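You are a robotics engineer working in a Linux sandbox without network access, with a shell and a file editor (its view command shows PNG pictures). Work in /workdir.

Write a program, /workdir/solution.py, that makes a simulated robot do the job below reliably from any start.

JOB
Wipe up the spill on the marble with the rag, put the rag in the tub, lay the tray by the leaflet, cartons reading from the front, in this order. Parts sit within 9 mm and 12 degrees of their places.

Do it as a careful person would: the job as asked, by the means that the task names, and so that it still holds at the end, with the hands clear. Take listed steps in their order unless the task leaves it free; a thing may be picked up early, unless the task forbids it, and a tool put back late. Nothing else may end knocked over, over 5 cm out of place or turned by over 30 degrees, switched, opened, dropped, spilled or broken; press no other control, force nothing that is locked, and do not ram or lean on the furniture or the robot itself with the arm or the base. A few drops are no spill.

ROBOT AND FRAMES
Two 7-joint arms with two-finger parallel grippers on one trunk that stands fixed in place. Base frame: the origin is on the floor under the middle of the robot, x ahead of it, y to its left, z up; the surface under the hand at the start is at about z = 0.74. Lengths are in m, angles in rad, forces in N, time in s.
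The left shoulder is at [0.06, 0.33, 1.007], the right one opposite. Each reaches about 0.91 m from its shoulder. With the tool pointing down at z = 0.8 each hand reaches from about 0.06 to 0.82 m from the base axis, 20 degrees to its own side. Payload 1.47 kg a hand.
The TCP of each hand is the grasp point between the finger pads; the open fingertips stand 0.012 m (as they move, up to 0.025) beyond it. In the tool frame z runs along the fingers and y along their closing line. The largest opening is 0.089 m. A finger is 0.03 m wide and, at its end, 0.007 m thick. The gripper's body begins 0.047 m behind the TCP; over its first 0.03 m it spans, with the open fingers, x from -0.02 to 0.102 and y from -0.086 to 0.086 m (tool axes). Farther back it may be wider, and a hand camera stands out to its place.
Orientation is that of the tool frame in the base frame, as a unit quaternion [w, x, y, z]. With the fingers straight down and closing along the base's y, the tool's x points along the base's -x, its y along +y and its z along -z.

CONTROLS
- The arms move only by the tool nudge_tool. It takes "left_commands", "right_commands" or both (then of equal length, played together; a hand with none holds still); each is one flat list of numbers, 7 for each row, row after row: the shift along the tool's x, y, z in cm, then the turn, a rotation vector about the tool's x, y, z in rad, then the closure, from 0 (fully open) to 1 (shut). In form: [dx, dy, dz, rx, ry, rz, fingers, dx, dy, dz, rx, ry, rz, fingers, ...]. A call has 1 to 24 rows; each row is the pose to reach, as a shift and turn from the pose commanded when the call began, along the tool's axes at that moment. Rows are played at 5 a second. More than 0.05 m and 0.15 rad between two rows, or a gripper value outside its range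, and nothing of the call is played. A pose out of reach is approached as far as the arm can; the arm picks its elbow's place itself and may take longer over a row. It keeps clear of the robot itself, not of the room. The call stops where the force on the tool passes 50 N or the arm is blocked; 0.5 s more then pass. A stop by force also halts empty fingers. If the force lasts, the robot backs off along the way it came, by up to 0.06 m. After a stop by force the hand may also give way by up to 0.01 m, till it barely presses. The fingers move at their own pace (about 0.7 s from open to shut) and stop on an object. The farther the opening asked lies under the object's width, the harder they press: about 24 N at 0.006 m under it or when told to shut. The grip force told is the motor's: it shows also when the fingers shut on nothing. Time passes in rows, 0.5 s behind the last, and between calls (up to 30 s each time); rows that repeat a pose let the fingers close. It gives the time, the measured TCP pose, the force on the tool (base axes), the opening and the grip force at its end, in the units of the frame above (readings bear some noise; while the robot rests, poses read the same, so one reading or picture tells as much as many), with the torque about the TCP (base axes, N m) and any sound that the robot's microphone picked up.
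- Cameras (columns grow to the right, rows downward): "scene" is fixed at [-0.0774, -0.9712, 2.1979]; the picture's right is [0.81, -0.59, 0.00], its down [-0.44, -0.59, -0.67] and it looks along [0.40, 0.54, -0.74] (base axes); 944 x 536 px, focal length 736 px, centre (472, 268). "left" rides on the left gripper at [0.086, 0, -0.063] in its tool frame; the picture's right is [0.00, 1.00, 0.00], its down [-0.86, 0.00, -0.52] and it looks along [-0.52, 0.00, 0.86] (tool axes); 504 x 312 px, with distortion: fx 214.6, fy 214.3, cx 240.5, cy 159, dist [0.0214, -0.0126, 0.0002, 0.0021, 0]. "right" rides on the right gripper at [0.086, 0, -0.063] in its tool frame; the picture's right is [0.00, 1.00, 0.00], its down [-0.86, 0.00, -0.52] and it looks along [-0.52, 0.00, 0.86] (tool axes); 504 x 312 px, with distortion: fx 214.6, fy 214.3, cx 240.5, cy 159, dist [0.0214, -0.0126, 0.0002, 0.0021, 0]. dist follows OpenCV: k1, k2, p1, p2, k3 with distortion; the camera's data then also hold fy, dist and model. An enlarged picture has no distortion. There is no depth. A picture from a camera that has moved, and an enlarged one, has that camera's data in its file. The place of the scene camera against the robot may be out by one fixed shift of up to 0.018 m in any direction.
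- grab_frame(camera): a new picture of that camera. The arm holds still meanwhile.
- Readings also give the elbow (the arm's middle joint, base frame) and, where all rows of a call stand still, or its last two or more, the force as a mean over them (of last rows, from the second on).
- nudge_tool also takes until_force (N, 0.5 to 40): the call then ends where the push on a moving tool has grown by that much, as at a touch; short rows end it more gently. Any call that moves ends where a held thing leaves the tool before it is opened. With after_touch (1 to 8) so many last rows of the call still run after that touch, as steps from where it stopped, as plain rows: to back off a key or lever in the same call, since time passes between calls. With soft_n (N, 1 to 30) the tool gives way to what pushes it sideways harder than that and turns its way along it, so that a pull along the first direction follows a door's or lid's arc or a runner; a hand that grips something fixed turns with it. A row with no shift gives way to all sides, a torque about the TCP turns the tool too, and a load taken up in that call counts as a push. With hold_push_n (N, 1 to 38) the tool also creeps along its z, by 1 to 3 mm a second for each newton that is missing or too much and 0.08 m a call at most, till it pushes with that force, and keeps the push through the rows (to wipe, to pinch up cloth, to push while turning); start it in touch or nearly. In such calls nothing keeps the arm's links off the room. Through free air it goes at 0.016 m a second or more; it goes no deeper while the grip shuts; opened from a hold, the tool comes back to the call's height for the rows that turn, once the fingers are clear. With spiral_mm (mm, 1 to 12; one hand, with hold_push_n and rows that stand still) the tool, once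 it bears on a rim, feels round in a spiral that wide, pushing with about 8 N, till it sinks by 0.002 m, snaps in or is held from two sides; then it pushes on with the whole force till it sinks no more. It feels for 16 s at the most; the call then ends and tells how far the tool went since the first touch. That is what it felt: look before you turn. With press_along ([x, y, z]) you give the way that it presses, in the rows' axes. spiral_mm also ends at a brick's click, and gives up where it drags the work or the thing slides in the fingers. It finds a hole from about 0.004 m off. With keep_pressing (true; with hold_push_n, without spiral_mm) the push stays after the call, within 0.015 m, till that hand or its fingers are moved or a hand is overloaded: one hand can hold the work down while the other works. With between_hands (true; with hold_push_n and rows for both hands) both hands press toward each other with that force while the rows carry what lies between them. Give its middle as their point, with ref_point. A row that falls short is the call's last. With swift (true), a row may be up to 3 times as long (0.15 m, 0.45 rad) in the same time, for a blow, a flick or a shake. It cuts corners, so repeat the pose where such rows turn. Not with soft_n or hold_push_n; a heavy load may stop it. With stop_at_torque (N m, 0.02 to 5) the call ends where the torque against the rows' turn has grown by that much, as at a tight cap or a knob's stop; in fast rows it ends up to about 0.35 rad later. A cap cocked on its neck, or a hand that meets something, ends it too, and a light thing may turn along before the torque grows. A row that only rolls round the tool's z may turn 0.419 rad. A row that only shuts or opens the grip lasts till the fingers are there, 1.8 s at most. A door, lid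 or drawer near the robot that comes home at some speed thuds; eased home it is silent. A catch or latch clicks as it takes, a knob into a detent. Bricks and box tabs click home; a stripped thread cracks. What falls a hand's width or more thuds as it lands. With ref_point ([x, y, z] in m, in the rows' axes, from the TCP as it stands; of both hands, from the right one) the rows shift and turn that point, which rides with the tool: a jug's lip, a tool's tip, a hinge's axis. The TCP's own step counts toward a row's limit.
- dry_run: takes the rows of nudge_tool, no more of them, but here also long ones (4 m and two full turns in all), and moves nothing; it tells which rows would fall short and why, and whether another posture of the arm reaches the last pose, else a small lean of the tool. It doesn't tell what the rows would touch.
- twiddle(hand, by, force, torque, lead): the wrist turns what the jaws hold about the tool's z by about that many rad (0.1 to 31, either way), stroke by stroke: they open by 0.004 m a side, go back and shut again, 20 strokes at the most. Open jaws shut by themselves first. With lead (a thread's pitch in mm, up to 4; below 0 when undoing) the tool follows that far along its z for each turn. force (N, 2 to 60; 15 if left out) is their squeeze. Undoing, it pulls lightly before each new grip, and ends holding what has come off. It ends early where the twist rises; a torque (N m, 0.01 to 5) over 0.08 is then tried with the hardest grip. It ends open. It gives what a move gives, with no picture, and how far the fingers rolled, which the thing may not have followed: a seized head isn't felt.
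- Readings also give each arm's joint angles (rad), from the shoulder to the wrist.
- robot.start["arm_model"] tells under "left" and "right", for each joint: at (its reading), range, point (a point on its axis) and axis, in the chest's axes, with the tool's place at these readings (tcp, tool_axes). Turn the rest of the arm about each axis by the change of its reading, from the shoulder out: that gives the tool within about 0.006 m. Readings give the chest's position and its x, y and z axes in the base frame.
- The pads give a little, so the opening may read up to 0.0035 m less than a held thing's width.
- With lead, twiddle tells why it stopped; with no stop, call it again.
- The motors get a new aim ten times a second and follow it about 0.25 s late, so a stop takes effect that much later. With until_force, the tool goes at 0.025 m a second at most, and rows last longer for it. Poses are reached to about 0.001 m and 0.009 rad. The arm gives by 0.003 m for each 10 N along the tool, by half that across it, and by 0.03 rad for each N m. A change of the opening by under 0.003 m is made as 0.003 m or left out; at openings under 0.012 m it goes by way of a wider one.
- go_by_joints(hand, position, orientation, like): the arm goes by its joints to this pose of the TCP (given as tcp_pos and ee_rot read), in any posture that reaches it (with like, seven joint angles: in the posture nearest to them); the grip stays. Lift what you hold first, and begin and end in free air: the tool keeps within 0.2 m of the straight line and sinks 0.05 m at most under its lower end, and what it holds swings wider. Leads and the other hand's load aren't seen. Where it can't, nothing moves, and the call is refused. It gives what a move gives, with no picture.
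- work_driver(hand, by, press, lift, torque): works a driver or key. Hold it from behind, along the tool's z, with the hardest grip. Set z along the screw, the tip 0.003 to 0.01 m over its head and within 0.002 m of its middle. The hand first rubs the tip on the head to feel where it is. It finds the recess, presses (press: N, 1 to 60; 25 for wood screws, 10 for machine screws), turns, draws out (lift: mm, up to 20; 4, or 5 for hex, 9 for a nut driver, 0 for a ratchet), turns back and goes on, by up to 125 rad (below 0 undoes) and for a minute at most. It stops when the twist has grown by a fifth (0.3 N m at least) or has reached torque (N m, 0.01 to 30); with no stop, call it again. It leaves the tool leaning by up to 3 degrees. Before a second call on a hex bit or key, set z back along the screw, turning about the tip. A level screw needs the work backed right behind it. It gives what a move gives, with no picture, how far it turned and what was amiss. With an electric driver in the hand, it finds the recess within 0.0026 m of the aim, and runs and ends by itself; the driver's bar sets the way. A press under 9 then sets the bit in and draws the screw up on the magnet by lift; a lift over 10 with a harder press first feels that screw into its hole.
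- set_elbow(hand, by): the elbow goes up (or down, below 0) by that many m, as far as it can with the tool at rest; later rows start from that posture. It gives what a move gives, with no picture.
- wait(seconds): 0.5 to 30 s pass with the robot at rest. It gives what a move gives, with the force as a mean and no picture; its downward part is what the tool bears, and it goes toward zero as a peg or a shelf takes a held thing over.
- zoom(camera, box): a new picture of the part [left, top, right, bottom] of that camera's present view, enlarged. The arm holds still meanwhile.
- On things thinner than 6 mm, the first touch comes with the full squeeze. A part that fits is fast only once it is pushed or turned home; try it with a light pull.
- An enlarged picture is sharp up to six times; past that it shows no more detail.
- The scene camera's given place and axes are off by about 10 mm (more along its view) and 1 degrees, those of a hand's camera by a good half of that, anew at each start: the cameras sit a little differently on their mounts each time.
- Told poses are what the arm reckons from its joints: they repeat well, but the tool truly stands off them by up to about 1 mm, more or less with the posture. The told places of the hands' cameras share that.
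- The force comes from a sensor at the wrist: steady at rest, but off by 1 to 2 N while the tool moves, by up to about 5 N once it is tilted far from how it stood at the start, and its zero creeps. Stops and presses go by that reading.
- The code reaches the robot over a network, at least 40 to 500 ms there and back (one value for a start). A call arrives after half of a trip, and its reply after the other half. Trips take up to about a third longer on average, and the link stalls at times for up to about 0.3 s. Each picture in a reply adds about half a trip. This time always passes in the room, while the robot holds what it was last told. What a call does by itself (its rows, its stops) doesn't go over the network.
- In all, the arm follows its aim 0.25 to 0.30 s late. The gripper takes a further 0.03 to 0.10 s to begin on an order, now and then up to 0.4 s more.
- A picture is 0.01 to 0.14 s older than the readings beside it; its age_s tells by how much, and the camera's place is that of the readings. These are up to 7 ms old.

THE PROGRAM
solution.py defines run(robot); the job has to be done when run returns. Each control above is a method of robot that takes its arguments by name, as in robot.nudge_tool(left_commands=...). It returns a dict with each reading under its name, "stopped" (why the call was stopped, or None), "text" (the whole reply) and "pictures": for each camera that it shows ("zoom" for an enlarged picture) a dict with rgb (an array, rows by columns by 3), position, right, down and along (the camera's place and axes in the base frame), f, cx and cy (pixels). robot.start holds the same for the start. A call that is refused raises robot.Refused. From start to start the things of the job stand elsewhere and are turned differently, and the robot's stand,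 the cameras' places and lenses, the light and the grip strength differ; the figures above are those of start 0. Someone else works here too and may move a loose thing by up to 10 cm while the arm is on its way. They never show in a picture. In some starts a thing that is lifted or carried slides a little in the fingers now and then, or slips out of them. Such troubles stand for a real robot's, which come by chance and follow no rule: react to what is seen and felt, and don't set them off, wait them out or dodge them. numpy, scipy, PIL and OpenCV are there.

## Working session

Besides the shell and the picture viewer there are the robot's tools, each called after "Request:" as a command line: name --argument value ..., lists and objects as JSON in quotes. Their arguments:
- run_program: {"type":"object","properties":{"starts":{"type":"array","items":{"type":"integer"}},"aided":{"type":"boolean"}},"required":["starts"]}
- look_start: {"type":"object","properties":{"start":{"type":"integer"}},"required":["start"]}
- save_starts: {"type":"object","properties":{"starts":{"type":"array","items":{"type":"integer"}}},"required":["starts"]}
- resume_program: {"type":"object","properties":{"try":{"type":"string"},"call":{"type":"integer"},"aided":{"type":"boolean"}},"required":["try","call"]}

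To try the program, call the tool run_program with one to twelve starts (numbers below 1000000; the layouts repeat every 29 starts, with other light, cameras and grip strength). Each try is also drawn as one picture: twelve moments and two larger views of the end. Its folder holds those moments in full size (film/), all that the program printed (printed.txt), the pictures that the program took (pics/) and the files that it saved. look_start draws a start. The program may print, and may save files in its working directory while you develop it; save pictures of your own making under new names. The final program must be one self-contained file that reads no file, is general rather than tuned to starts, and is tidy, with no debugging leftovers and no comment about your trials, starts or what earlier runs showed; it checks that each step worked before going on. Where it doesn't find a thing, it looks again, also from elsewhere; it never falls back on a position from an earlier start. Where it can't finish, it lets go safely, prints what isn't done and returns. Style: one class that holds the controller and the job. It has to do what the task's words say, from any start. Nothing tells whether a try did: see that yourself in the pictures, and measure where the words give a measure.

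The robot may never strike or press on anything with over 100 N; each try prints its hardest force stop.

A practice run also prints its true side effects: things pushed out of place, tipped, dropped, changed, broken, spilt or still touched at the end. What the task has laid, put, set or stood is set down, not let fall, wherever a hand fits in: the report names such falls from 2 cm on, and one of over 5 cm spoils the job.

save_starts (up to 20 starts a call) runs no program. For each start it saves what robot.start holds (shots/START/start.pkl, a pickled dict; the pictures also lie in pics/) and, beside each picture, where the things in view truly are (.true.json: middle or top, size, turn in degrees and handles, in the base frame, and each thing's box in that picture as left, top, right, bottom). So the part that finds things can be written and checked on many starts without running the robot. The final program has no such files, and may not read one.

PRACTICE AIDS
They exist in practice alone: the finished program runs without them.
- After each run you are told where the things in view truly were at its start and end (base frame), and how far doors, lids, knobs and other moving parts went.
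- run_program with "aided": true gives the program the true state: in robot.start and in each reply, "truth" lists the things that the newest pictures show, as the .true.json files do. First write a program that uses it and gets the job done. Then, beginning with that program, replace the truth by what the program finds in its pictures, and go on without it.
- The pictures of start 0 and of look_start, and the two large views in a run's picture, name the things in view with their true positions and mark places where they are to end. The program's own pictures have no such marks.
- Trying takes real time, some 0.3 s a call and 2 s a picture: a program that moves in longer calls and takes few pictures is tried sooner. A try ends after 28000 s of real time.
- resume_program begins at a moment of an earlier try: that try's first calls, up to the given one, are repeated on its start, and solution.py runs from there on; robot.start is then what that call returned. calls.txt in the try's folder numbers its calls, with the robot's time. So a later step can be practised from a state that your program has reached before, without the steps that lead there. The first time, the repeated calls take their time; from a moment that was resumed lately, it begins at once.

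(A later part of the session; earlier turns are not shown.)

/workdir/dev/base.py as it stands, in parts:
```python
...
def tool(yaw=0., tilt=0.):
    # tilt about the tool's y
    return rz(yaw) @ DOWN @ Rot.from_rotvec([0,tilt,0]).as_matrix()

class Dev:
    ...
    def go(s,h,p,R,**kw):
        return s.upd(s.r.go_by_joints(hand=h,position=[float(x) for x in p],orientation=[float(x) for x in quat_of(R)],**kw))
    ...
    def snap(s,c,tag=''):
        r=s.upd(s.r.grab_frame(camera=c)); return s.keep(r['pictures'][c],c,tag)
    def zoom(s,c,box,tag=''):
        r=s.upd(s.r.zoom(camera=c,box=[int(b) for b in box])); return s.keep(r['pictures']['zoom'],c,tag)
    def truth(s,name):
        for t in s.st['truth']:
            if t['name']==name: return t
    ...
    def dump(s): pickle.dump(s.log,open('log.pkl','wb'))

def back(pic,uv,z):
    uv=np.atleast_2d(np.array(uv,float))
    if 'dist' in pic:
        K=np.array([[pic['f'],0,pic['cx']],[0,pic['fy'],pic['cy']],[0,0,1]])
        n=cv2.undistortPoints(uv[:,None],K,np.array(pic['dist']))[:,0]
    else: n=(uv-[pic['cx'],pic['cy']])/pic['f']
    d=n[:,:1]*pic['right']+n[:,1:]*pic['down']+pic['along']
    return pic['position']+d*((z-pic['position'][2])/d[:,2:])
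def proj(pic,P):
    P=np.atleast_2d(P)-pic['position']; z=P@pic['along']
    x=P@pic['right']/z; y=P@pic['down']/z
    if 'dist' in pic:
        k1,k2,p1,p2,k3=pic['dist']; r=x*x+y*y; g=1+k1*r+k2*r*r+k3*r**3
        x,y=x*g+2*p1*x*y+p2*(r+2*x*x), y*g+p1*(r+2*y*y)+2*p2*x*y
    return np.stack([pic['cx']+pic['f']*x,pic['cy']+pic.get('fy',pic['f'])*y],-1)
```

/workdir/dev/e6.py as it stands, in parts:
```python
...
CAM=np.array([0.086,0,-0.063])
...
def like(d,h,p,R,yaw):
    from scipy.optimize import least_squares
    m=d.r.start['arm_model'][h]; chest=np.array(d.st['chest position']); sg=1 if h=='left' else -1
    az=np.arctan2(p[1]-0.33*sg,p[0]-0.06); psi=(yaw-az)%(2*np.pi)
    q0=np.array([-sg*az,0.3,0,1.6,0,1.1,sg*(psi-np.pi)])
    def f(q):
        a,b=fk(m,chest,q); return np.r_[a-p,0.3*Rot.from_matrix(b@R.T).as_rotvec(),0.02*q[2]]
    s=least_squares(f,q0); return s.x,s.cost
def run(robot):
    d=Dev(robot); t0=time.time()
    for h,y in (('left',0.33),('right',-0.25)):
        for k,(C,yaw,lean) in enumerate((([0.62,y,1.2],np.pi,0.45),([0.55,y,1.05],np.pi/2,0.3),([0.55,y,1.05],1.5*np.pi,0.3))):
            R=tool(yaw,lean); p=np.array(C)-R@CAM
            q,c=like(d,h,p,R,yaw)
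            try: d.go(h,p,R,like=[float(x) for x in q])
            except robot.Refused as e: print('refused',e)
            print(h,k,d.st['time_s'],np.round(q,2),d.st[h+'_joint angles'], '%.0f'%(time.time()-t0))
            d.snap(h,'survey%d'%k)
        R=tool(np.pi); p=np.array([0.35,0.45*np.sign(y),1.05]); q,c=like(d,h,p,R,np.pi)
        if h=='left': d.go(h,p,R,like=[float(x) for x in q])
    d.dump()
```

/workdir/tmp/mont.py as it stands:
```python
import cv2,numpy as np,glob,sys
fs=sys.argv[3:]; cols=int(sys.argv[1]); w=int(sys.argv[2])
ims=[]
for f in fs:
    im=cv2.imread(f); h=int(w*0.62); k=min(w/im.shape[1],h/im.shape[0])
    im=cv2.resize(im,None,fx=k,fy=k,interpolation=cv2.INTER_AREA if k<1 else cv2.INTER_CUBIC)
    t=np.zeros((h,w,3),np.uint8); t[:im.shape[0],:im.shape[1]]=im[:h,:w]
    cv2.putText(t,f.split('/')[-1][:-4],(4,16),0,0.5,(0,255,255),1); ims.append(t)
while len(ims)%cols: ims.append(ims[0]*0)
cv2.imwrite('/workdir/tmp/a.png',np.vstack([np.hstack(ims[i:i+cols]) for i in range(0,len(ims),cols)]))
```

View /workdir/tmp/a.png

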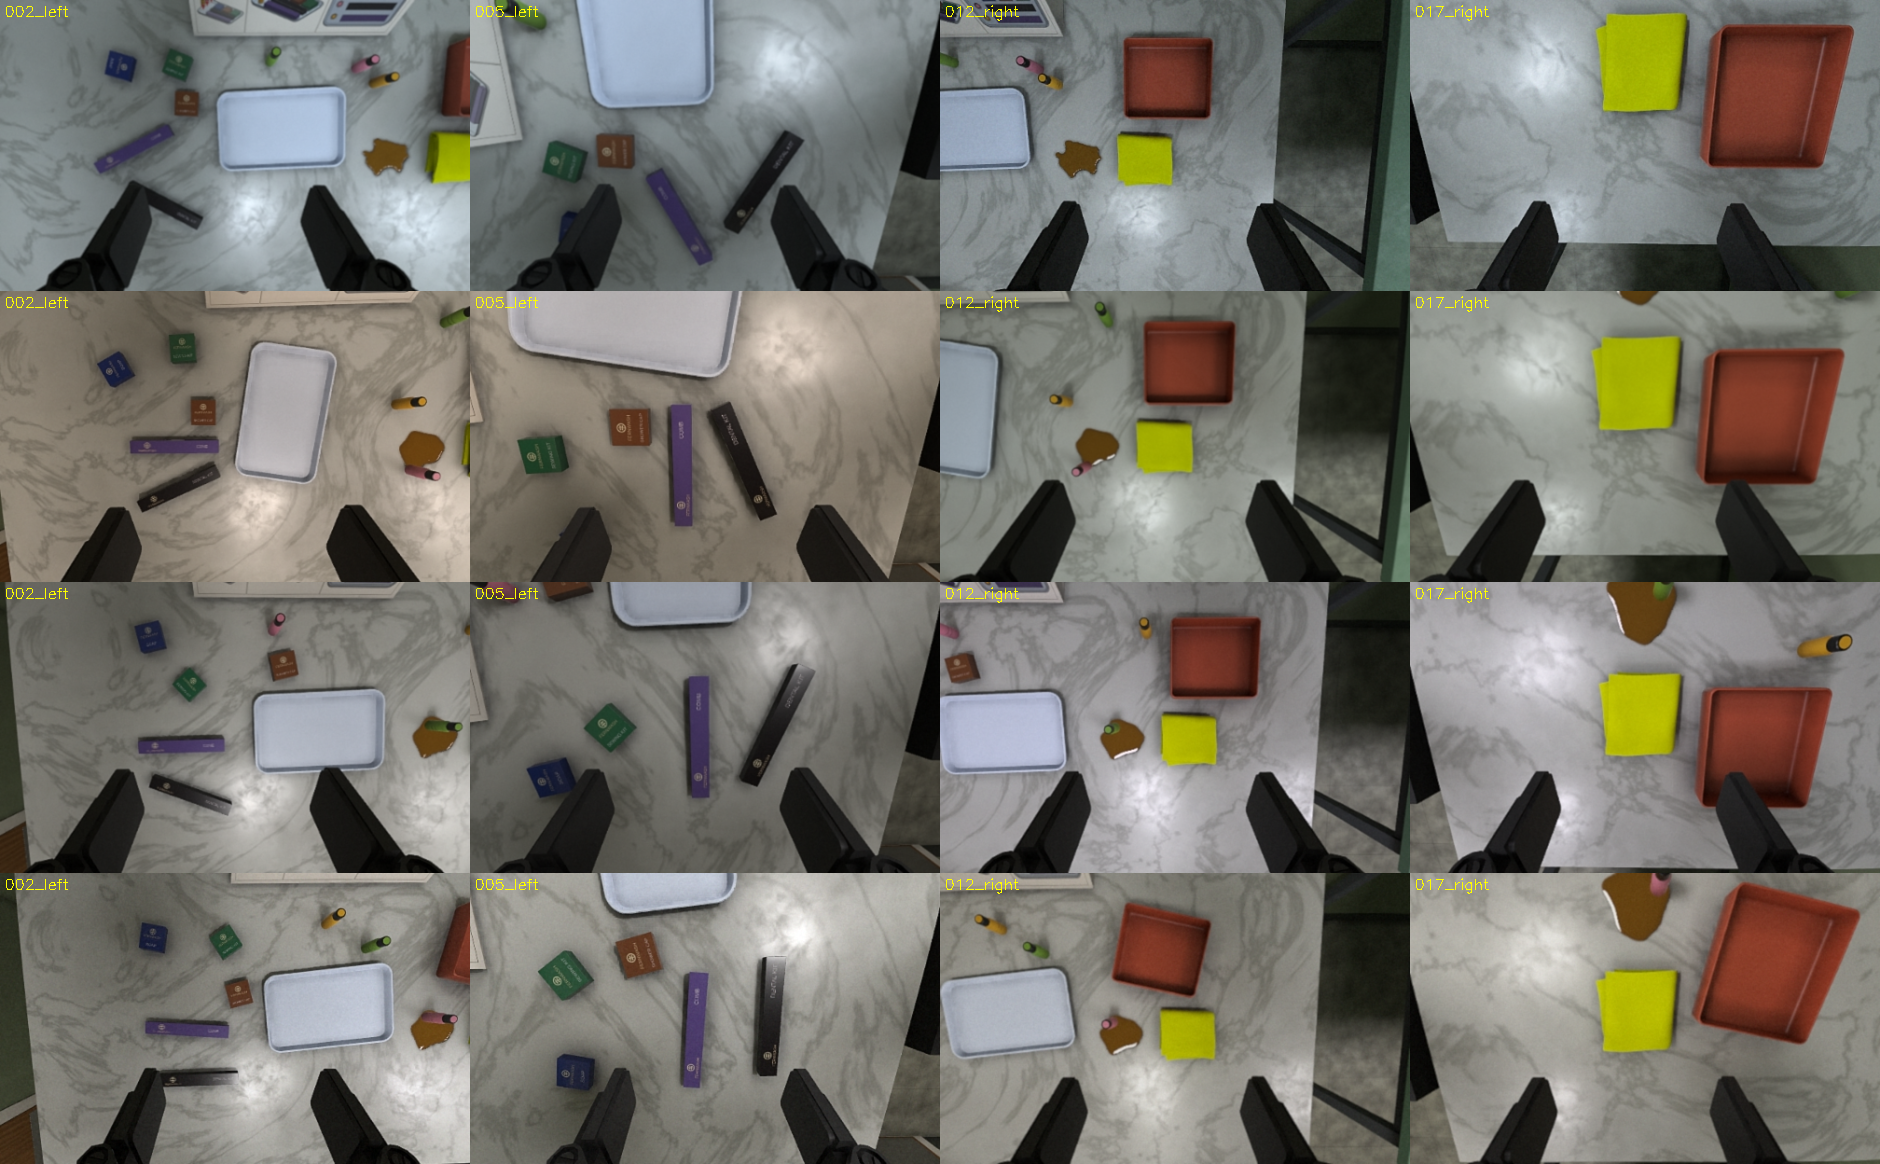

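```bash
cd /workdir; cat > dev/cal.py <<'EOF'
import numpy as np, cv2, pickle, sys, time
from scipy.spatial.transform import Rotation as Rot
from scipy.optimize import least_squares
sys.path.insert(0,'/workdir/dev')
from base import proj, back
def fix(pic,m):
    A=np.array([pic['right'],pic['down'],pic['along']]).T
    B=A@Rot.from_rotvec(m[3:6]).as_matrix()
    return dict(pic,position=pic['position']+A@m[:3],right=B[:,0],down=B[:,1],along=B[:,2])
def veins(pic):
    im=cv2.GaussianBlur(pic['rgb'].astype(np.float32),(0,0),0.8)+1
    wb=im/np.median(im[:200].reshape(-1,3),0)
    g=wb.mean(2); chroma=(wb.max(2)-wb.min(2))/g
    ok=(chroma<0.12)&(g>0.4)&(pic['rgb'].max(2)<250)
    ok=cv2.erode(ok.astype(np.uint8),np.ones((7,7),np.uint8),borderValue=0).astype(np.float32)
    return np.log(g),ok
def calibrate(pics,centre,verbose=True):
    step=0.0015; n=440
    xs=centre[0]+(np.arange(n)-n/2)*step; ys=centre[1]+(np.arange(n)-n/2)*step
    G=np.stack(np.broadcast_arrays(xs[:,None],ys[None,:],0.74),-1)
    V=[veins(p) for p in pics]; m=np.zeros(7)
    for reach in (26,6,3):
        flat=[]
        for p,(g,ok) in zip(pics,V):
            uv=proj(fix(p,m),G.reshape(-1,3)).reshape(n,n,2).astype(np.float32)
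            a=cv2.remap(g,uv,None,cv2.INTER_LINEAR); w=cv2.remap(ok,uv,None,cv2.INTER_LINEAR)
            sm=lambda s: cv2.GaussianBlur(a*w,(0,0),s)/(cv2.GaussianBlur(w,(0,0),s)+1e-4)
            flat.append((np.clip(sm(1.2)-sm(5),-0.06,0.06)*w,w))
        pairs=[]; r=18
        for i in range(len(pics)):
            for j in range(i):
                (a,wa),(b,wb)=flat[i],flat[j]; P=[];Q=[]
                for u in range(r+reach,n-r-reach,14):
                    for v in range(r+reach,n-r-reach,14):
                        s=np.s_[u-r:u+r+1,v-r:v+r+1]
                        if wa[s].mean()<0.97 or wb[s].mean()<0.9 or a[s].std()<0.006: continue
                        c=cv2.matchTemplate(b[u-r-reach:u+r+reach+1,v-r-reach:v+r+reach+1],a[s],cv2.TM_CCOEFF_NORMED)
                        k,l=np.unravel_index(c.argmax(),c.shape)
                        if c[k,l]<0.75 or min(k,l)==0 or max(k,l)==2*reach: continue
                        dk=0.5*(c[k-1,l]-c[k+1,l])/(c[k-1,l]-2*c[k,l]+c[k+1,l]); dl=0.5*(c[k,l-1]-c[k,l+1])/(c[k,l-1]-2*c[k,l]+c[k,l+1])
                        P.append(G[u,v]); Q.append(G[u,v]+np.array([k+dk-reach,l+dl-reach,0])*step)
                if P: pairs.append((i,j,proj(fix(pics[i],m),np.array(P)),proj(fix(pics[j],m),np.array(Q))))
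        def res(x):
            f=[fix(p,x) for p in pics]
            return np.concatenate([(back(f[i],a,0.74+x[6])-back(f[j],b,0.74+x[6]))[:,:2].ravel()*1000 for i,j,a,b in pairs]+[x[:3]/0.01,x[3:6]/0.02,x[6:]/DZ])
        s=least_squares(res,m,loss='soft_l1',f_scale=0.5,x_scale=0.01)
        s=least_squares(res,s.x,loss='cauchy',f_scale=0.5,x_scale=0.01); m=s.x
        if verbose: print(reach,[len(p[2]) for p in pairs],'med',np.median(abs(s.fun)).round(2),(m[:3]*1000).round(1),np.degrees(m[3:6]).round(2),(m[6]*1000).round(1))
    return m
DZ=1e-5
if __name__=='__main__':
    for s in (30,41,52,63):
        L=pickle.load(open(f'runs/010_start{s}/log.pkl','rb'))
        for h,y in (('left',0.33),('right',-0.25)):
            t=time.time(); print(s,h)
            DZ=1e-5; calibrate([p for p in L if p['hand']==h],(0.55,y))
            DZ=1e-2; m=calibrate([p for p in L if p['hand']==h],(0.55,y),False); print('   free z',(m[:3]*1000).round(1),np.degrees(m[3:6]).round(2),(m[6]*1000).round(1),time.time()-t)
EOF
python3 dev/cal.py
```

```text
30 left
26 [126, 131, 110] med 0.39 [-1.1  4.  -4.8] [-0.02  0.3  -0.45] 0.0
6 [159, 159, 126] med 0.23 [-1.3  4.  -5.1] [-0.04  0.33 -0.47] 0.0
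3 [167, 151, 123] med 0.2 [-1.3  4.  -5. ] [-0.04  0.33 -0.46] 0.0
   free z [-1.3  4.1 -5.3] [-0.03  0.33 -0.47] 0.4 1.5537912845611572
30 right
26 [16, 28, 74] med 0.15 [-0.4 -3.8  1.4] [ 0.19 -0.38 -0.57] 0.0
6 [10, 29, 84] med 0.11 [-0.6 -2.9  0.7] [ 0.32 -0.35 -0.6 ] 0.0
3 [14, 29, 86] med 0.12 [-0.6 -3.   0.8] [ 0.29 -0.35 -0.58] 0.0
   free z [-0.5 -2.2 -2.5] [ 0.28 -0.39 -0.46] 5.5 1.0459206104278564
41 left
26 [132, 107, 100] med 0.29 [-2.8 -3.3 15.9] [ 0.67 -0.08  0.81] 0.0
6 [149, 139, 98] med 0.2 [-2.8 -3.3 15.9] [ 0.67 -0.08  0.83] -0.0
3 [156, 141, 102] med 0.22 [-2.9 -3.3 16.1] [ 0.67 -0.09  0.86] -0.0
   free z [-2.9 -3.8 17.3] [ 0.63 -0.08  0.84] -1.2 1.5184972286224365
41 right
26 [150] med 0.18 [ 2.5  4.5 10.7] [-0.15  0.13 -0.12] 0.0
6 [156] med 0.13 [ 2.5  4.2 10.6] [-0.17  0.12 -0.05] 0.0
3 [158] med 0.14 [ 2.3  4.5 10.3] [-0.16  0.15 -0.16] 0.0
   free z [2. 5. 7.] [-0.17  0.16 -0.18] 2.6 1.066457748413086
52 left
26 [150, 122, 121] med 0.31 [-1.7  6.1  5.6] [0.27 0.59 0.36] -0.0
6 [171, 134, 132] med 0.19 [-1.6  5.9  5.9] [0.25 0.6  0.3 ] 0.0
3 [179, 137, 134] med 0.17 [-1.6  5.9  6. ] [0.25 0.6  0.29] -0.0
   free z [-1.6  5.7  6.5] [0.24 0.6  0.3 ] -0.6 1.5734150409698486
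52 right
26 [15, 155, 12] med 0.22 [-0.9  2.  -1.6] [ 0.02 -0.3  -0.15] 0.0
6 [13, 168, 8] med 0.16 [-0.9  1.9 -1.4] [-0.   -0.31 -0.16] -0.0
3 [18, 163, 7] med 0.14 [-0.8  2.  -1.5] [ 0.01 -0.31 -0.16] -0.0
   free z [-1.   1.9 -1.2] [ 0.01 -0.29 -0.18] -0.5 1.3264610767364502
63 left
26 [134, 126, 101] med 0.32 [-7.8 -3.4 -9.8] [-0.6  -0.02 -0.4 ] -0.0
6 [176, 158, 143] med 0.22 [-7.9 -3.6 -9.6] [-0.62 -0.01 -0.43] -0.0
3 [182, 169, 135] med 0.21 [-7.9 -3.6 -9.5] [-0.62 -0.01 -0.44] -0.0
   free z [-7.9 -3.8 -9.1] [-0.63 -0.   -0.45] -0.6 2.161006450653076
63 right
26 [3, 158] med 0.23 [ 1.4 -4.6 -3.9] [ 0.42 -0.13  0.54] 0.0
6 [3, 178] med 0.21 [ 1.6 -4.7 -3.5] [ 0.42 -0.16  0.56] 0.0
3 [5, 188] med 0.22 [ 1.5 -4.7 -3.7] [ 0.41 -0.16  0.56] 0.0
   free z [ 1.5 -4.1 -5.6] [ 0.45 -0.17  0.59] 1.8 1.488020658493042
```

```bash
cd /workdir; python3 - <<'EOF'
s=open('dev/e6.py').read()
s=s[:s.index('def run(robot)')]+'''
def run(robot):
    d=Dev(robot); t0=time.time()
    def view(h,C,yaw,lean,tag):
        R=tool(yaw,lean); p=np.array(C)-R@CAM
        q,c=like(d,h,p,R,yaw)
        try: d.go(h,p,R,like=[float(x) for x in q])
        except robot.Refused as e: print('refused',e)
        if tag: return d.snap(h,tag)
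    def zoomat(h,p,P,r,tag):
        u,v=proj(p,np.array(P))[0]; k=p['f']*r/((np.array(P)-p['position'])@p['along'])
        d.zoom(h,[max(0,u-k*1.6),max(0,v-k),min(504,u+k*1.6),min(312,v+k)],tag)
    T={t['name']:t for t in robot.start['truth']}
    for h,y in (('right',-0.2),('left',0.25)):
        view(h,[0.45,y,1.06],np.pi/2,0.3,'survey')
        view(h,[0.46,y,1.12],np.pi,0.3,'survey')
        view(h,[0.45,y,1.06],1.5*np.pi,0.3,'survey')
        p=view(h,[0.70,y,1.2],np.pi,0.55,'survey')
        if h=='right': view(h,[0.40,-0.5,1.1],np.pi,0,None)
    for n in ('soap carton','sewing kit carton','shower cap carton','comb carton'):
        c=T[n]['centre']
        p=view(h,[c[0],c[1],0.98],np.pi,0.4,'close')
        if n[:2] in ('so','co'): zoomat(h,p,c,0.05 if n[0]=='s' else 0.08,'zoom '+n)
    L=d.truth('leaflet')
    for q in d.log:
        for t in q['truth']:
            if t['name']=='leaflet': L=t
    if L:
        a=np.radians(L['yaw']); c=np.array(L['centre']); ex=np.array([np.cos(a),np.sin(a),0]); ey=np.array([-np.sin(a),np.cos(a),0])
        P=c+0.135*ex-0.06*ey; P[2]=0.79
        p=view(h,P-0.2*ey+[0,0,0.2],a+np.pi/2+0.05,-0.25,'leaf'); zoomat(h,p,P,0.06,'zoom leaf')
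    d.dump()
'''
open('dev/e7.py','w').write(s)
EOF
cat dev/base.py dev/e7.py > solution.py
```

```text
(no output)
```

Request:
run_program --starts '[0,2,8,14,16,19,21,24]' --aided true

```text
start 0: the program ran to its end; ended at 53 s after 30 calls; force stops 0; side effects: none; picture: runs/011_start0/film.png
truly, at the start (base frame, m): rag middle [0.558, -0.302, 0.751], its own corners [[0.521, -0.237, 0.743], [0.513, -0.254, 0.745], [0.494, -0.254, 0.743], [0.511, -0.241, 0.758]], 30% lying open; tub top [0.728, -0.35, 0.744], turned -90.0 degrees; guest tray middle [0.599, 0.097, 0.748], turned -80.0 degrees; dental kit carton middle [0.454, 0.406, 0.749], turned -102.0 degrees; comb carton middle [0.56, 0.385, 0.749], turned -86.0 degrees; soap carton middle [0.778, 0.484, 0.749], turned 116.0 degrees; shower cap carton middle [0.664, 0.344, 0.749], turned -73.0 degrees; sewing kit carton middle [0.679, 0.44, 0.749], turned -52.0 degrees; shampoo bottle middle [0.672, -0.165, 0.769], turned -137.0 degrees; conditioner bottle middle [0.585, -0.106, 0.769], turned -84.0 degrees; bath gel bottle middle [0.68, -0.094, 0.769], turned 9.0 degrees; leaflet middle [0.852, 0.148, 0.873], turned -87.0 degrees
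truly, at the end (base frame, m): rag middle [0.558, -0.302, 0.751], its own corners [[0.521, -0.237, 0.743], [0.513, -0.254, 0.745], [0.494, -0.254, 0.743], [0.511, -0.241, 0.758]], 30% lying open; tub top [0.728, -0.35, 0.744], turned -90.0 degrees; guest tray middle [0.599, 0.097, 0.748], turned -80.0 degrees; dental kit carton middle [0.454, 0.406, 0.749], turned -102.0 degrees; comb carton middle [0.56, 0.385, 0.749], turned -86.0 degrees; soap carton middle [0.778, 0.484, 0.749], turned 116.0 degrees; shower cap carton middle [0.664, 0.344, 0.749], turned -73.0 degrees; sewing kit carton middle [0.679, 0.44, 0.749], turned -52.0 degrees; shampoo bottle middle [0.672, -0.165, 0.769], turned -137.0 degrees; conditioner bottle middle [0.585, -0.106, 0.769], turned -84.0 degrees; bath gel bottle middle [0.68, -0.094, 0.769], turned 9.0 degrees; leaflet middle [0.852, 0.148, 0.873], turned -87.0 degrees; tub middle [0.728, -0.35, 0.76], turned -90.0 degrees

start 2: the program crashed; ended at 43 s after 30 calls; force stops 0; side effects: none; picture: runs/011_start2/film.png
truly, at the start (base frame, m): rag middle [0.558, -0.352, 0.751], its own corners [[0.521, -0.287, 0.743], [0.513, -0.304, 0.745], [0.494, -0.304, 0.743], [0.511, -0.291, 0.758]], 30% lying open; tub top [0.728, -0.4, 0.744], turned -90.0 degrees; guest tray middle [0.599, 0.081, 0.748], turned -90.0 degrees; dental kit carton middle [0.451, 0.293, 0.749], turned -97.0 degrees; comb carton middle [0.548, 0.388, 0.749], turned -71.0 degrees; soap carton middle [0.737, 0.453, 0.749], turned -77.0 degrees; shower cap carton middle [0.673, 0.265, 0.749], turned -90.0 degrees; sewing kit carton middle [0.657, 0.336, 0.749], turned -89.0 degrees; shampoo bottle middle [0.501, -0.261, 0.769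], turned -94.0 degrees; conditioner bottle middle [0.625, -0.179, 0.769], turned 114.0 degrees; bath gel bottle middle [0.683, -0.264, 0.769], turned 76.0 degrees
truly, at the end (base frame, m): rag middle [0.558, -0.352, 0.751], its own corners [[0.521, -0.287, 0.743], [0.513, -0.304, 0.745], [0.494, -0.304, 0.743], [0.511, -0.291, 0.758]], 30% lying open; tub top [0.728, -0.4, 0.744], turned -90.0 degrees; guest tray middle [0.599, 0.081, 0.748], turned -90.0 degrees; dental kit carton middle [0.451, 0.293, 0.749], turned -97.0 degrees; comb carton middle [0.548, 0.388, 0.749], turned -71.0 degrees; soap carton middle [0.737, 0.453, 0.749], turned -77.0 degrees; shower cap carton middle [0.673, 0.265, 0.749], turned -90.0 degrees; sewing kit carton middle [0.657, 0.336, 0.749], turned -89.0 degrees; shampoo bottle middle [0.501, -0.261, 0.769], turned -94.0 degrees; conditioner bottle middle [0.625, -0.179, 0.769], turned 114.0 degrees; bath gel bottle middle [0.683, -0.264, 0.769], turned 76.0 degrees
refused it found no way there; nothing moved
Traceback (most recent call last):
  File "solution.py", line 117, in run
    p=view(h,P-0.2*ey+[0,0,0.2],a+np.pi/2+0.05,-0.25,'leaf'); zoomat(h,p,P,0.06,'zoom leaf')
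                                                              ~~~~~~^^^^^^^^^^^^^^^^^^^^^^^^
  File "solution.py", line 98, in zoomat
    d.zoom(h,[max(0,u-k*1.6),max(0,v-k),min(504,u+k*1.6),min(312,v+k)],tag)
    ~~~~~~^^^^^^^^^^^^^^^^^^^^^^^^^^^^^^^^^^^^^^^^^^^^^^^^^^^^^^^^^^^^^^^^^
  File "solution.py", line 47, in zoom
    r=s.upd(s.r.zoom(camera=c,box=[int(b) for b in box])); return s.keep(r['pictures']['zoom'],c,tag)
            ~~~~~~~~^^^^^^^^^^^^^^^^^^^^^^^^^^^^^^^^^^^^
Refused: 522 is not a number from 0 to 312

start 8: the program crashed; ended at 49 s after 30 calls; force stops 0; side effects: none; picture: runs/011_start8/film.png
truly, at the start (base frame, m): rag middle [0.558, -0.302, 0.751], its own corners [[0.521, -0.237, 0.743], [0.513, -0.254, 0.745], [0.494, -0.254, 0.743], [0.511, -0.241, 0.758]], 30% lying open; tub top [0.728, -0.35, 0.744], turned -90.0 degrees; guest tray middle [0.56, 0.082, 0.748], turned 19.0 degrees; dental kit carton middle [0.525, 0.428, 0.749], turned -78.0 degrees; comb carton middle [0.596, 0.331, 0.749], turned -90.0 degrees; soap carton middle [0.745, 0.4, 0.749], turned -83.0 degrees; shower cap carton middle [0.667, 0.325, 0.749], turned 88.0 degrees; sewing kit carton middle [0.661, 0.447, 0.749], turned -80.0 degrees; shampoo bottle middle [0.663, -0.182, 0.769], turned -151.0 degrees; conditioner bottle middle [0.799, 0.233, 0.769], turned -133.0 degrees; bath gel bottle middle [0.752, 0.272, 0.769], turned 79.0 degrees
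truly, at the end (base frame, m): rag middle [0.558, -0.302, 0.751], its own corners [[0.521, -0.237, 0.743], [0.513, -0.254, 0.745], [0.494, -0.254, 0.743], [0.511, -0.241, 0.758]], 30% lying open; tub top [0.728, -0.35, 0.744], turned -90.0 degrees; guest tray middle [0.56, 0.082, 0.748], turned 19.0 degrees; dental kit carton middle [0.525, 0.428, 0.749], turned -78.0 degrees; comb carton middle [0.596, 0.331, 0.749], turned -90.0 degrees; soap carton middle [0.745, 0.4, 0.749], turned -83.0 degrees; shower cap carton middle [0.667, 0.325, 0.749], turned 88.0 degrees; sewing kit carton middle [0.661, 0.447, 0.749], turned -80.0 degrees; shampoo bottle middle [0.663, -0.182, 0.769], turned -151.0 degrees; conditioner bottle middle [0.799, 0.233, 0.769], turned -133.0 degrees; bath gel bottle middle [0.752, 0.272, 0.769], turned 79.0 degrees
refused it found no way there; nothing moved
Traceback (most recent call last):
  File "solution.py", line 117, in run
    p=view(h,P-0.2*ey+[0,0,0.2],a+np.pi/2+0.05,-0.25,'leaf'); zoomat(h,p,P,0.06,'zoom leaf')
                                                              ~~~~~~^^^^^^^^^^^^^^^^^^^^^^^^
  File "solution.py", line 98, in zoomat
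    d.zoom(h,[max(0,u-k*1.6),max(0,v-k),min(504,u+k*1.6),min(312,v+k)],tag)
    ~~~~~~^^^^^^^^^^^^^^^^^^^^^^^^^^^^^^^^^^^^^^^^^^^^^^^^^^^^^^^^^^^^^^^^^
  File "solution.py", line 47, in zoom
    r=s.upd(s.r.zoom(camera=c,box=[int(b) for b in box])); return s.keep(r['pictures']['zoom'],c,tag)
            ~~~~~~~~^^^^^^^^^^^^^^^^^^^^^^^^^^^^^^^^^^^^
Refused: 534 is not a number from 0 to 312

start 14: the program ran to its end; ended at 49 s after 30 calls; force stops 0; side effects: none; picture: runs/011_start14/film.png
truly, at the start (base frame, m): rag middle [0.608, -0.302, 0.751], its own corners [[0.571, -0.237, 0.743], [0.563, -0.254, 0.745], [0.544, -0.254, 0.743], [0.561, -0.241, 0.758]], 30% lying open; tub top [0.778, -0.35, 0.744], turned -90.0 degrees; guest tray middle [0.663, 0.105, 0.748], turned 27.0 degrees; dental kit carton middle [0.567, 0.435, 0.749], turned -103.0 degrees; comb carton middle [0.642, 0.375, 0.749], turned -95.0 degrees; soap carton middle [0.824, 0.358, 0.749], turned -96.0 degrees; shower cap carton middle [0.719, 0.344, 0.749], turned -98.0 degrees; sewing kit carton middle [0.724, 0.437, 0.749], turned -76.0 degrees; shampoo bottle middle [0.677, -0.21, 0.769], turned 18.0 degrees; conditioner bottle middle [0.593, -0.109, 0.769], turned -25.0 degrees; bath gel bottle middle [0.715, -0.101, 0.769], turned 28.0 degrees
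truly, at the end (base frame, m): rag middle [0.608, -0.302, 0.751], its own corners [[0.571, -0.237, 0.743], [0.563, -0.254, 0.745], [0.544, -0.254, 0.743], [0.561, -0.241, 0.758]], 30% lying open; tub top [0.778, -0.35, 0.744], turned -90.0 degrees; guest tray middle [0.663, 0.105, 0.748], turned 27.0 degrees; dental kit carton middle [0.567, 0.435, 0.749], turned -103.0 degrees; comb carton middle [0.642, 0.375, 0.749], turned -95.0 degrees; soap carton middle [0.824, 0.358, 0.749], turned -96.0 degrees; shower cap carton middle [0.719, 0.344, 0.749], turned -98.0 degrees; sewing kit carton middle [0.724, 0.437, 0.749], turned -76.0 degrees; shampoo bottle middle [0.677, -0.21, 0.769], turned 18.0 degrees; conditioner bottle middle [0.593, -0.109, 0.769], turned -25.0 degrees; bath gel bottle middle [0.715, -0.101, 0.769], turned 28.0 degrees
refused it found no way there; nothing moved

start 16: the program crashed; ended at 39 s after 30 calls; force stops 0; side effects: none; picture: runs/011_start16/film.png
truly, at the start (base frame, m): rag middle [0.558, -0.352, 0.751], its own corners [[0.521, -0.287, 0.743], [0.513, -0.304, 0.745], [0.494, -0.304, 0.743], [0.511, -0.291, 0.758]], 30% lying open; tub top [0.728, -0.4, 0.744], turned -90.0 degrees; guest tray middle [0.599, 0.049, 0.748], turned -106.0 degrees; dental kit carton middle [0.476, 0.365, 0.749], turned -82.0 degrees; comb carton middle [0.571, 0.384, 0.749], turned -110.0 degrees; soap carton middle [0.76, 0.331, 0.749], turned 179.0 degrees; shower cap carton middle [0.674, 0.263, 0.749], turned -88.0 degrees; sewing kit carton middle [0.669, 0.359, 0.749], turned -84.0 degrees; shampoo bottle middle [0.495, -0.176, 0.769], turned -155.0 degrees; conditioner bottle middle [0.756, -0.02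, 0.769], turned 16.0 degrees; bath gel bottle middle [0.744, -0.27, 0.769], turned -112.0 degrees
truly, at the end (base frame, m): rag middle [0.558, -0.352, 0.751], its own corners [[0.521, -0.287, 0.743], [0.513, -0.304, 0.745], [0.494, -0.304, 0.743], [0.511, -0.291, 0.758]], 30% lying open; tub top [0.728, -0.4, 0.744], turned -90.0 degrees; guest tray middle [0.599, 0.049, 0.748], turned -106.0 degrees; dental kit carton middle [0.476, 0.365, 0.749], turned -82.0 degrees; comb carton middle [0.571, 0.384, 0.749], turned -110.0 degrees; soap carton middle [0.76, 0.331, 0.749], turned 179.0 degrees; shower cap carton middle [0.674, 0.263, 0.749], turned -88.0 degrees; sewing kit carton middle [0.669, 0.359, 0.749], turned -84.0 degrees; shampoo bottle middle [0.495, -0.176, 0.769], turned -155.0 degrees; conditioner bottle middle [0.756, -0.02, 0.769], turned 16.0 degrees; bath gel bottle middle [0.744, -0.27, 0.769], turned -112.0 degrees
refused it found no way there; nothing moved
Traceback (most recent call last):
  File "solution.py", line 117, in run
    p=view(h,P-0.2*ey+[0,0,0.2],a+np.pi/2+0.05,-0.25,'leaf'); zoomat(h,p,P,0.06,'zoom leaf')
                                                              ~~~~~~^^^^^^^^^^^^^^^^^^^^^^^^
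  File "solution.py", line 98, in zoomat
    d.zoom(h,[max(0,u-k*1.6),max(0,v-k),min(504,u+k*1.6),min(312,v+k)],tag)
    ~~~~~~^^^^^^^^^^^^^^^^^^^^^^^^^^^^^^^^^^^^^^^^^^^^^^^^^^^^^^^^^^^^^^^^^
  File "solution.py", line 47, in zoom
    r=s.upd(s.r.zoom(camera=c,box=[int(b) for b in box])); return s.keep(r['pictures']['zoom'],c,tag)
            ~~~~~~~~^^^^^^^^^^^^^^^^^^^^^^^^^^^^^^^^^^^^
Refused: 1276 is not a number from 0 to 312

start 19: the program ran to its end; ended at 41 s after 30 calls; force stops 0; side effects: none; picture: runs/011_start19/film.png
truly, at the start (base frame, m): rag middle [0.608, -0.252, 0.751], its own corners [[0.571, -0.187, 0.743], [0.563, -0.204, 0.745], [0.544, -0.204, 0.743], [0.561, -0.191, 0.758]], 30% lying open; tub top [0.778, -0.3, 0.744], turned -90.0 degrees; guest tray middle [0.659, 0.159, 0.748], turned -97.0 degrees; dental kit carton middle [0.574, 0.468, 0.749], turned -76.0 degrees; comb carton middle [0.661, 0.432, 0.749], turned -88.0 degrees; soap carton middle [0.738, 0.553, 0.749], turned -127.0 degrees; shower cap carton middle [0.746, 0.374, 0.749], turned -95.0 degrees; sewing kit carton middle [0.839, 0.451, 0.749], turned -96.0 degrees; shampoo bottle middle [0.653, -0.125, 0.769], turned 72.0 degrees; conditioner bottle middle [0.615, -0.07, 0.769], turned -15.0 degrees; bath gel bottle middle [0.743, -0.079, 0.769], turned -107.0 degrees; leaflet middle [0.952, 0.175, 0.873], turned -97.0 degrees; tub middle [0.778, -0.3, 0.76], turned -90.0 degrees
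truly, at the end (base frame, m): rag middle [0.608, -0.252, 0.751], its own corners [[0.571, -0.187, 0.743], [0.563, -0.204, 0.745], [0.544, -0.204, 0.743], [0.561, -0.191, 0.758]], 30% lying open; tub top [0.778, -0.3, 0.744], turned -90.0 degrees; guest tray middle [0.659, 0.159, 0.748], turned -97.0 degrees; dental kit carton middle [0.574, 0.468, 0.749], turned -76.0 degrees; comb carton middle [0.661, 0.432, 0.749], turned -88.0 degrees; soap carton middle [0.738, 0.553, 0.749], turned -127.0 degrees; shower cap carton middle [0.746, 0.374, 0.749], turned -95.0 degrees; sewing kit carton middle [0.839, 0.451, 0.749], turned -96.0 degrees; shampoo bottle middle [0.653, -0.125, 0.769], turned 72.0 degrees; conditioner bottle middle [0.615, -0.07, 0.769], turned -15.0 degrees; bath gel bottle middle [0.743, -0.079, 0.769], turned -107.0 degrees; leaflet middle [0.952, 0.175, 0.873], turned -97.0 degrees
refused it found no way there; nothing moved

start 21: the program crashed; ended at 42 s after 30 calls; force stops 0; side effects: none; picture: runs/011_start21/film.png
truly, at the start (base frame, m): rag middle [0.558, -0.302, 0.751], its own corners [[0.521, -0.237, 0.743], [0.513, -0.254, 0.745], [0.494, -0.254, 0.743], [0.511, -0.241, 0.758]], 30% lying open; tub top [0.728, -0.35, 0.744], turned -90.0 degrees; guest tray middle [0.64, 0.095, 0.748], turned -82.0 degrees; dental kit carton middle [0.443, 0.409, 0.749], turned -55.0 degrees; comb carton middle [0.595, 0.372, 0.749], turned -79.0 degrees; soap carton middle [0.785, 0.362, 0.749], turned -54.0 degrees; shower cap carton middle [0.684, 0.311, 0.749], turned -80.0 degrees; sewing kit carton middle [0.69, 0.412, 0.749], turned -71.0 degrees; shampoo bottle middle [0.697, -0.155, 0.769], turned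 107.0 degrees; conditioner bottle middle [0.632, -0.105, 0.769], turned -35.0 degrees; bath gel bottle middle [0.783, 0.195, 0.769], turned 50.0 degrees; leaflet middle [0.941, 0.05, 0.873], turned -89.0 degrees; tub middle [0.728, -0.35, 0.76], turned -90.0 degrees
truly, at the end (base frame, m): rag middle [0.558, -0.302, 0.751], its own corners [[0.521, -0.237, 0.743], [0.513, -0.254, 0.745], [0.494, -0.254, 0.743], [0.511, -0.241, 0.758]], 30% lying open; tub top [0.728, -0.35, 0.744], turned -90.0 degrees; guest tray middle [0.64, 0.095, 0.748], turned -82.0 degrees; dental kit carton middle [0.443, 0.409, 0.749], turned -55.0 degrees; comb carton middle [0.595, 0.372, 0.749], turned -79.0 degrees; soap carton middle [0.785, 0.362, 0.749], turned -54.0 degrees; shower cap carton middle [0.684, 0.311, 0.749], turned -80.0 degrees; sewing kit carton middle [0.69, 0.412, 0.749], turned -71.0 degrees; shampoo bottle middle [0.697, -0.155, 0.769], turned 107.0 degrees; conditioner bottle middle [0.632, -0.105, 0.769], turned -35.0 degrees; bath gel bottle middle [0.783, 0.195, 0.769], turned 50.0 degrees
refused it found no way there; nothing moved
Traceback (most recent call last):
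  File "solution.py", line 117, in run
    p=view(h,P-0.2*ey+[0,0,0.2],a+np.pi/2+0.05,-0.25,'leaf'); zoomat(h,p,P,0.06,'zoom leaf')
                                                              ~~~~~~^^^^^^^^^^^^^^^^^^^^^^^^
  File "solution.py", line 98, in zoomat
    d.zoom(h,[max(0,u-k*1.6),max(0,v-k),min(504,u+k*1.6),min(312,v+k)],tag)
    ~~~~~~^^^^^^^^^^^^^^^^^^^^^^^^^^^^^^^^^^^^^^^^^^^^^^^^^^^^^^^^^^^^^^^^^
  File "solution.py", line 47, in zoom
    r=s.upd(s.r.zoom(camera=c,box=[int(b) for b in box])); return s.keep(r['pictures']['zoom'],c,tag)
            ~~~~~~~~^^^^^^^^^^^^^^^^^^^^^^^^^^^^^^^^^^^^
Refused: 586 is not a number from 0 to 312

start 24: the program crashed; ended at 48 s after 30 calls; force stops 0; side effects: none; picture: runs/011_start24/film.png
truly, at the start (base frame, m): rag middle [0.558, -0.352, 0.751], its own corners [[0.521, -0.287, 0.743], [0.513, -0.304, 0.745], [0.494, -0.304, 0.743], [0.511, -0.291, 0.758]], 30% lying open; tub top [0.728, -0.4, 0.744], turned -90.0 degrees; guest tray middle [0.611, 0.079, 0.748], turned 173.0 degrees; dental kit carton middle [0.478, 0.336, 0.749], turned 92.0 degrees; comb carton middle [0.55, 0.306, 0.749], turned -86.0 degrees; soap carton middle [0.705, 0.425, 0.749], turned -50.0 degrees; shower cap carton middle [0.634, 0.294, 0.749], turned -111.0 degrees; sewing kit carton middle [0.748, 0.323, 0.749], turned -70.0 degrees; shampoo bottle middle [0.648, -0.075, 0.769], turned -98.0 degrees; conditioner bottle middle [0.759, -0.127, 0.769], turned 174.0 degrees; bath gel bottle middle [0.662, -0.235, 0.769], turned 13.0 degrees
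truly, at the end (base frame, m): rag middle [0.558, -0.352, 0.751], its own corners [[0.521, -0.287, 0.743], [0.513, -0.304, 0.745], [0.494, -0.304, 0.743], [0.511, -0.291, 0.758]], 30% lying open; tub top [0.728, -0.4, 0.744], turned -90.0 degrees; guest tray middle [0.611, 0.079, 0.748], turned 173.0 degrees; dental kit carton middle [0.478, 0.336, 0.749], turned 92.0 degrees; comb carton middle [0.55, 0.306, 0.749], turned -86.0 degrees; soap carton middle [0.705, 0.425, 0.749], turned -50.0 degrees; shower cap carton middle [0.634, 0.294, 0.749], turned -111.0 degrees; sewing kit carton middle [0.748, 0.323, 0.749], turned -70.0 degrees; shampoo bottle middle [0.648, -0.075, 0.769], turned -98.0 degrees; conditioner bottle middle [0.759, -0.127, 0.769], turned 174.0 degrees; bath gel bottle middle [0.662, -0.235, 0.769], turned 13.0 degrees
refused it found no way there; nothing moved
Traceback (most recent call last):
  File "solution.py", line 117, in run
    p=view(h,P-0.2*ey+[0,0,0.2],a+np.pi/2+0.05,-0.25,'leaf'); zoomat(h,p,P,0.06,'zoom leaf')
                                                              ~~~~~~^^^^^^^^^^^^^^^^^^^^^^^^
  File "solution.py", line 98, in zoomat
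    d.zoom(h,[max(0,u-k*1.6),max(0,v-k),min(504,u+k*1.6),min(312,v+k)],tag)
    ~~~~~~^^^^^^^^^^^^^^^^^^^^^^^^^^^^^^^^^^^^^^^^^^^^^^^^^^^^^^^^^^^^^^^^^
  File "solution.py", line 47, in zoom
    r=s.upd(s.r.zoom(camera=c,box=[int(b) for b in box])); return s.keep(r['pictures']['zoom'],c,tag)
            ~~~~~~~~^^^^^^^^^^^^^^^^^^^^^^^^^^^^^^^^^^^^
Refused: 426 is not a number from 0 to 312
```

```bash
cd /workdir; python3 tmp/mont.py 4 470 $(for s in 0 8 14 21; do ls runs/011_start$s/pics/*zoom.png;  ls runs/011_start$s/pics/*left.png | sed -n 5p; done)
```

```text
(no output)
```

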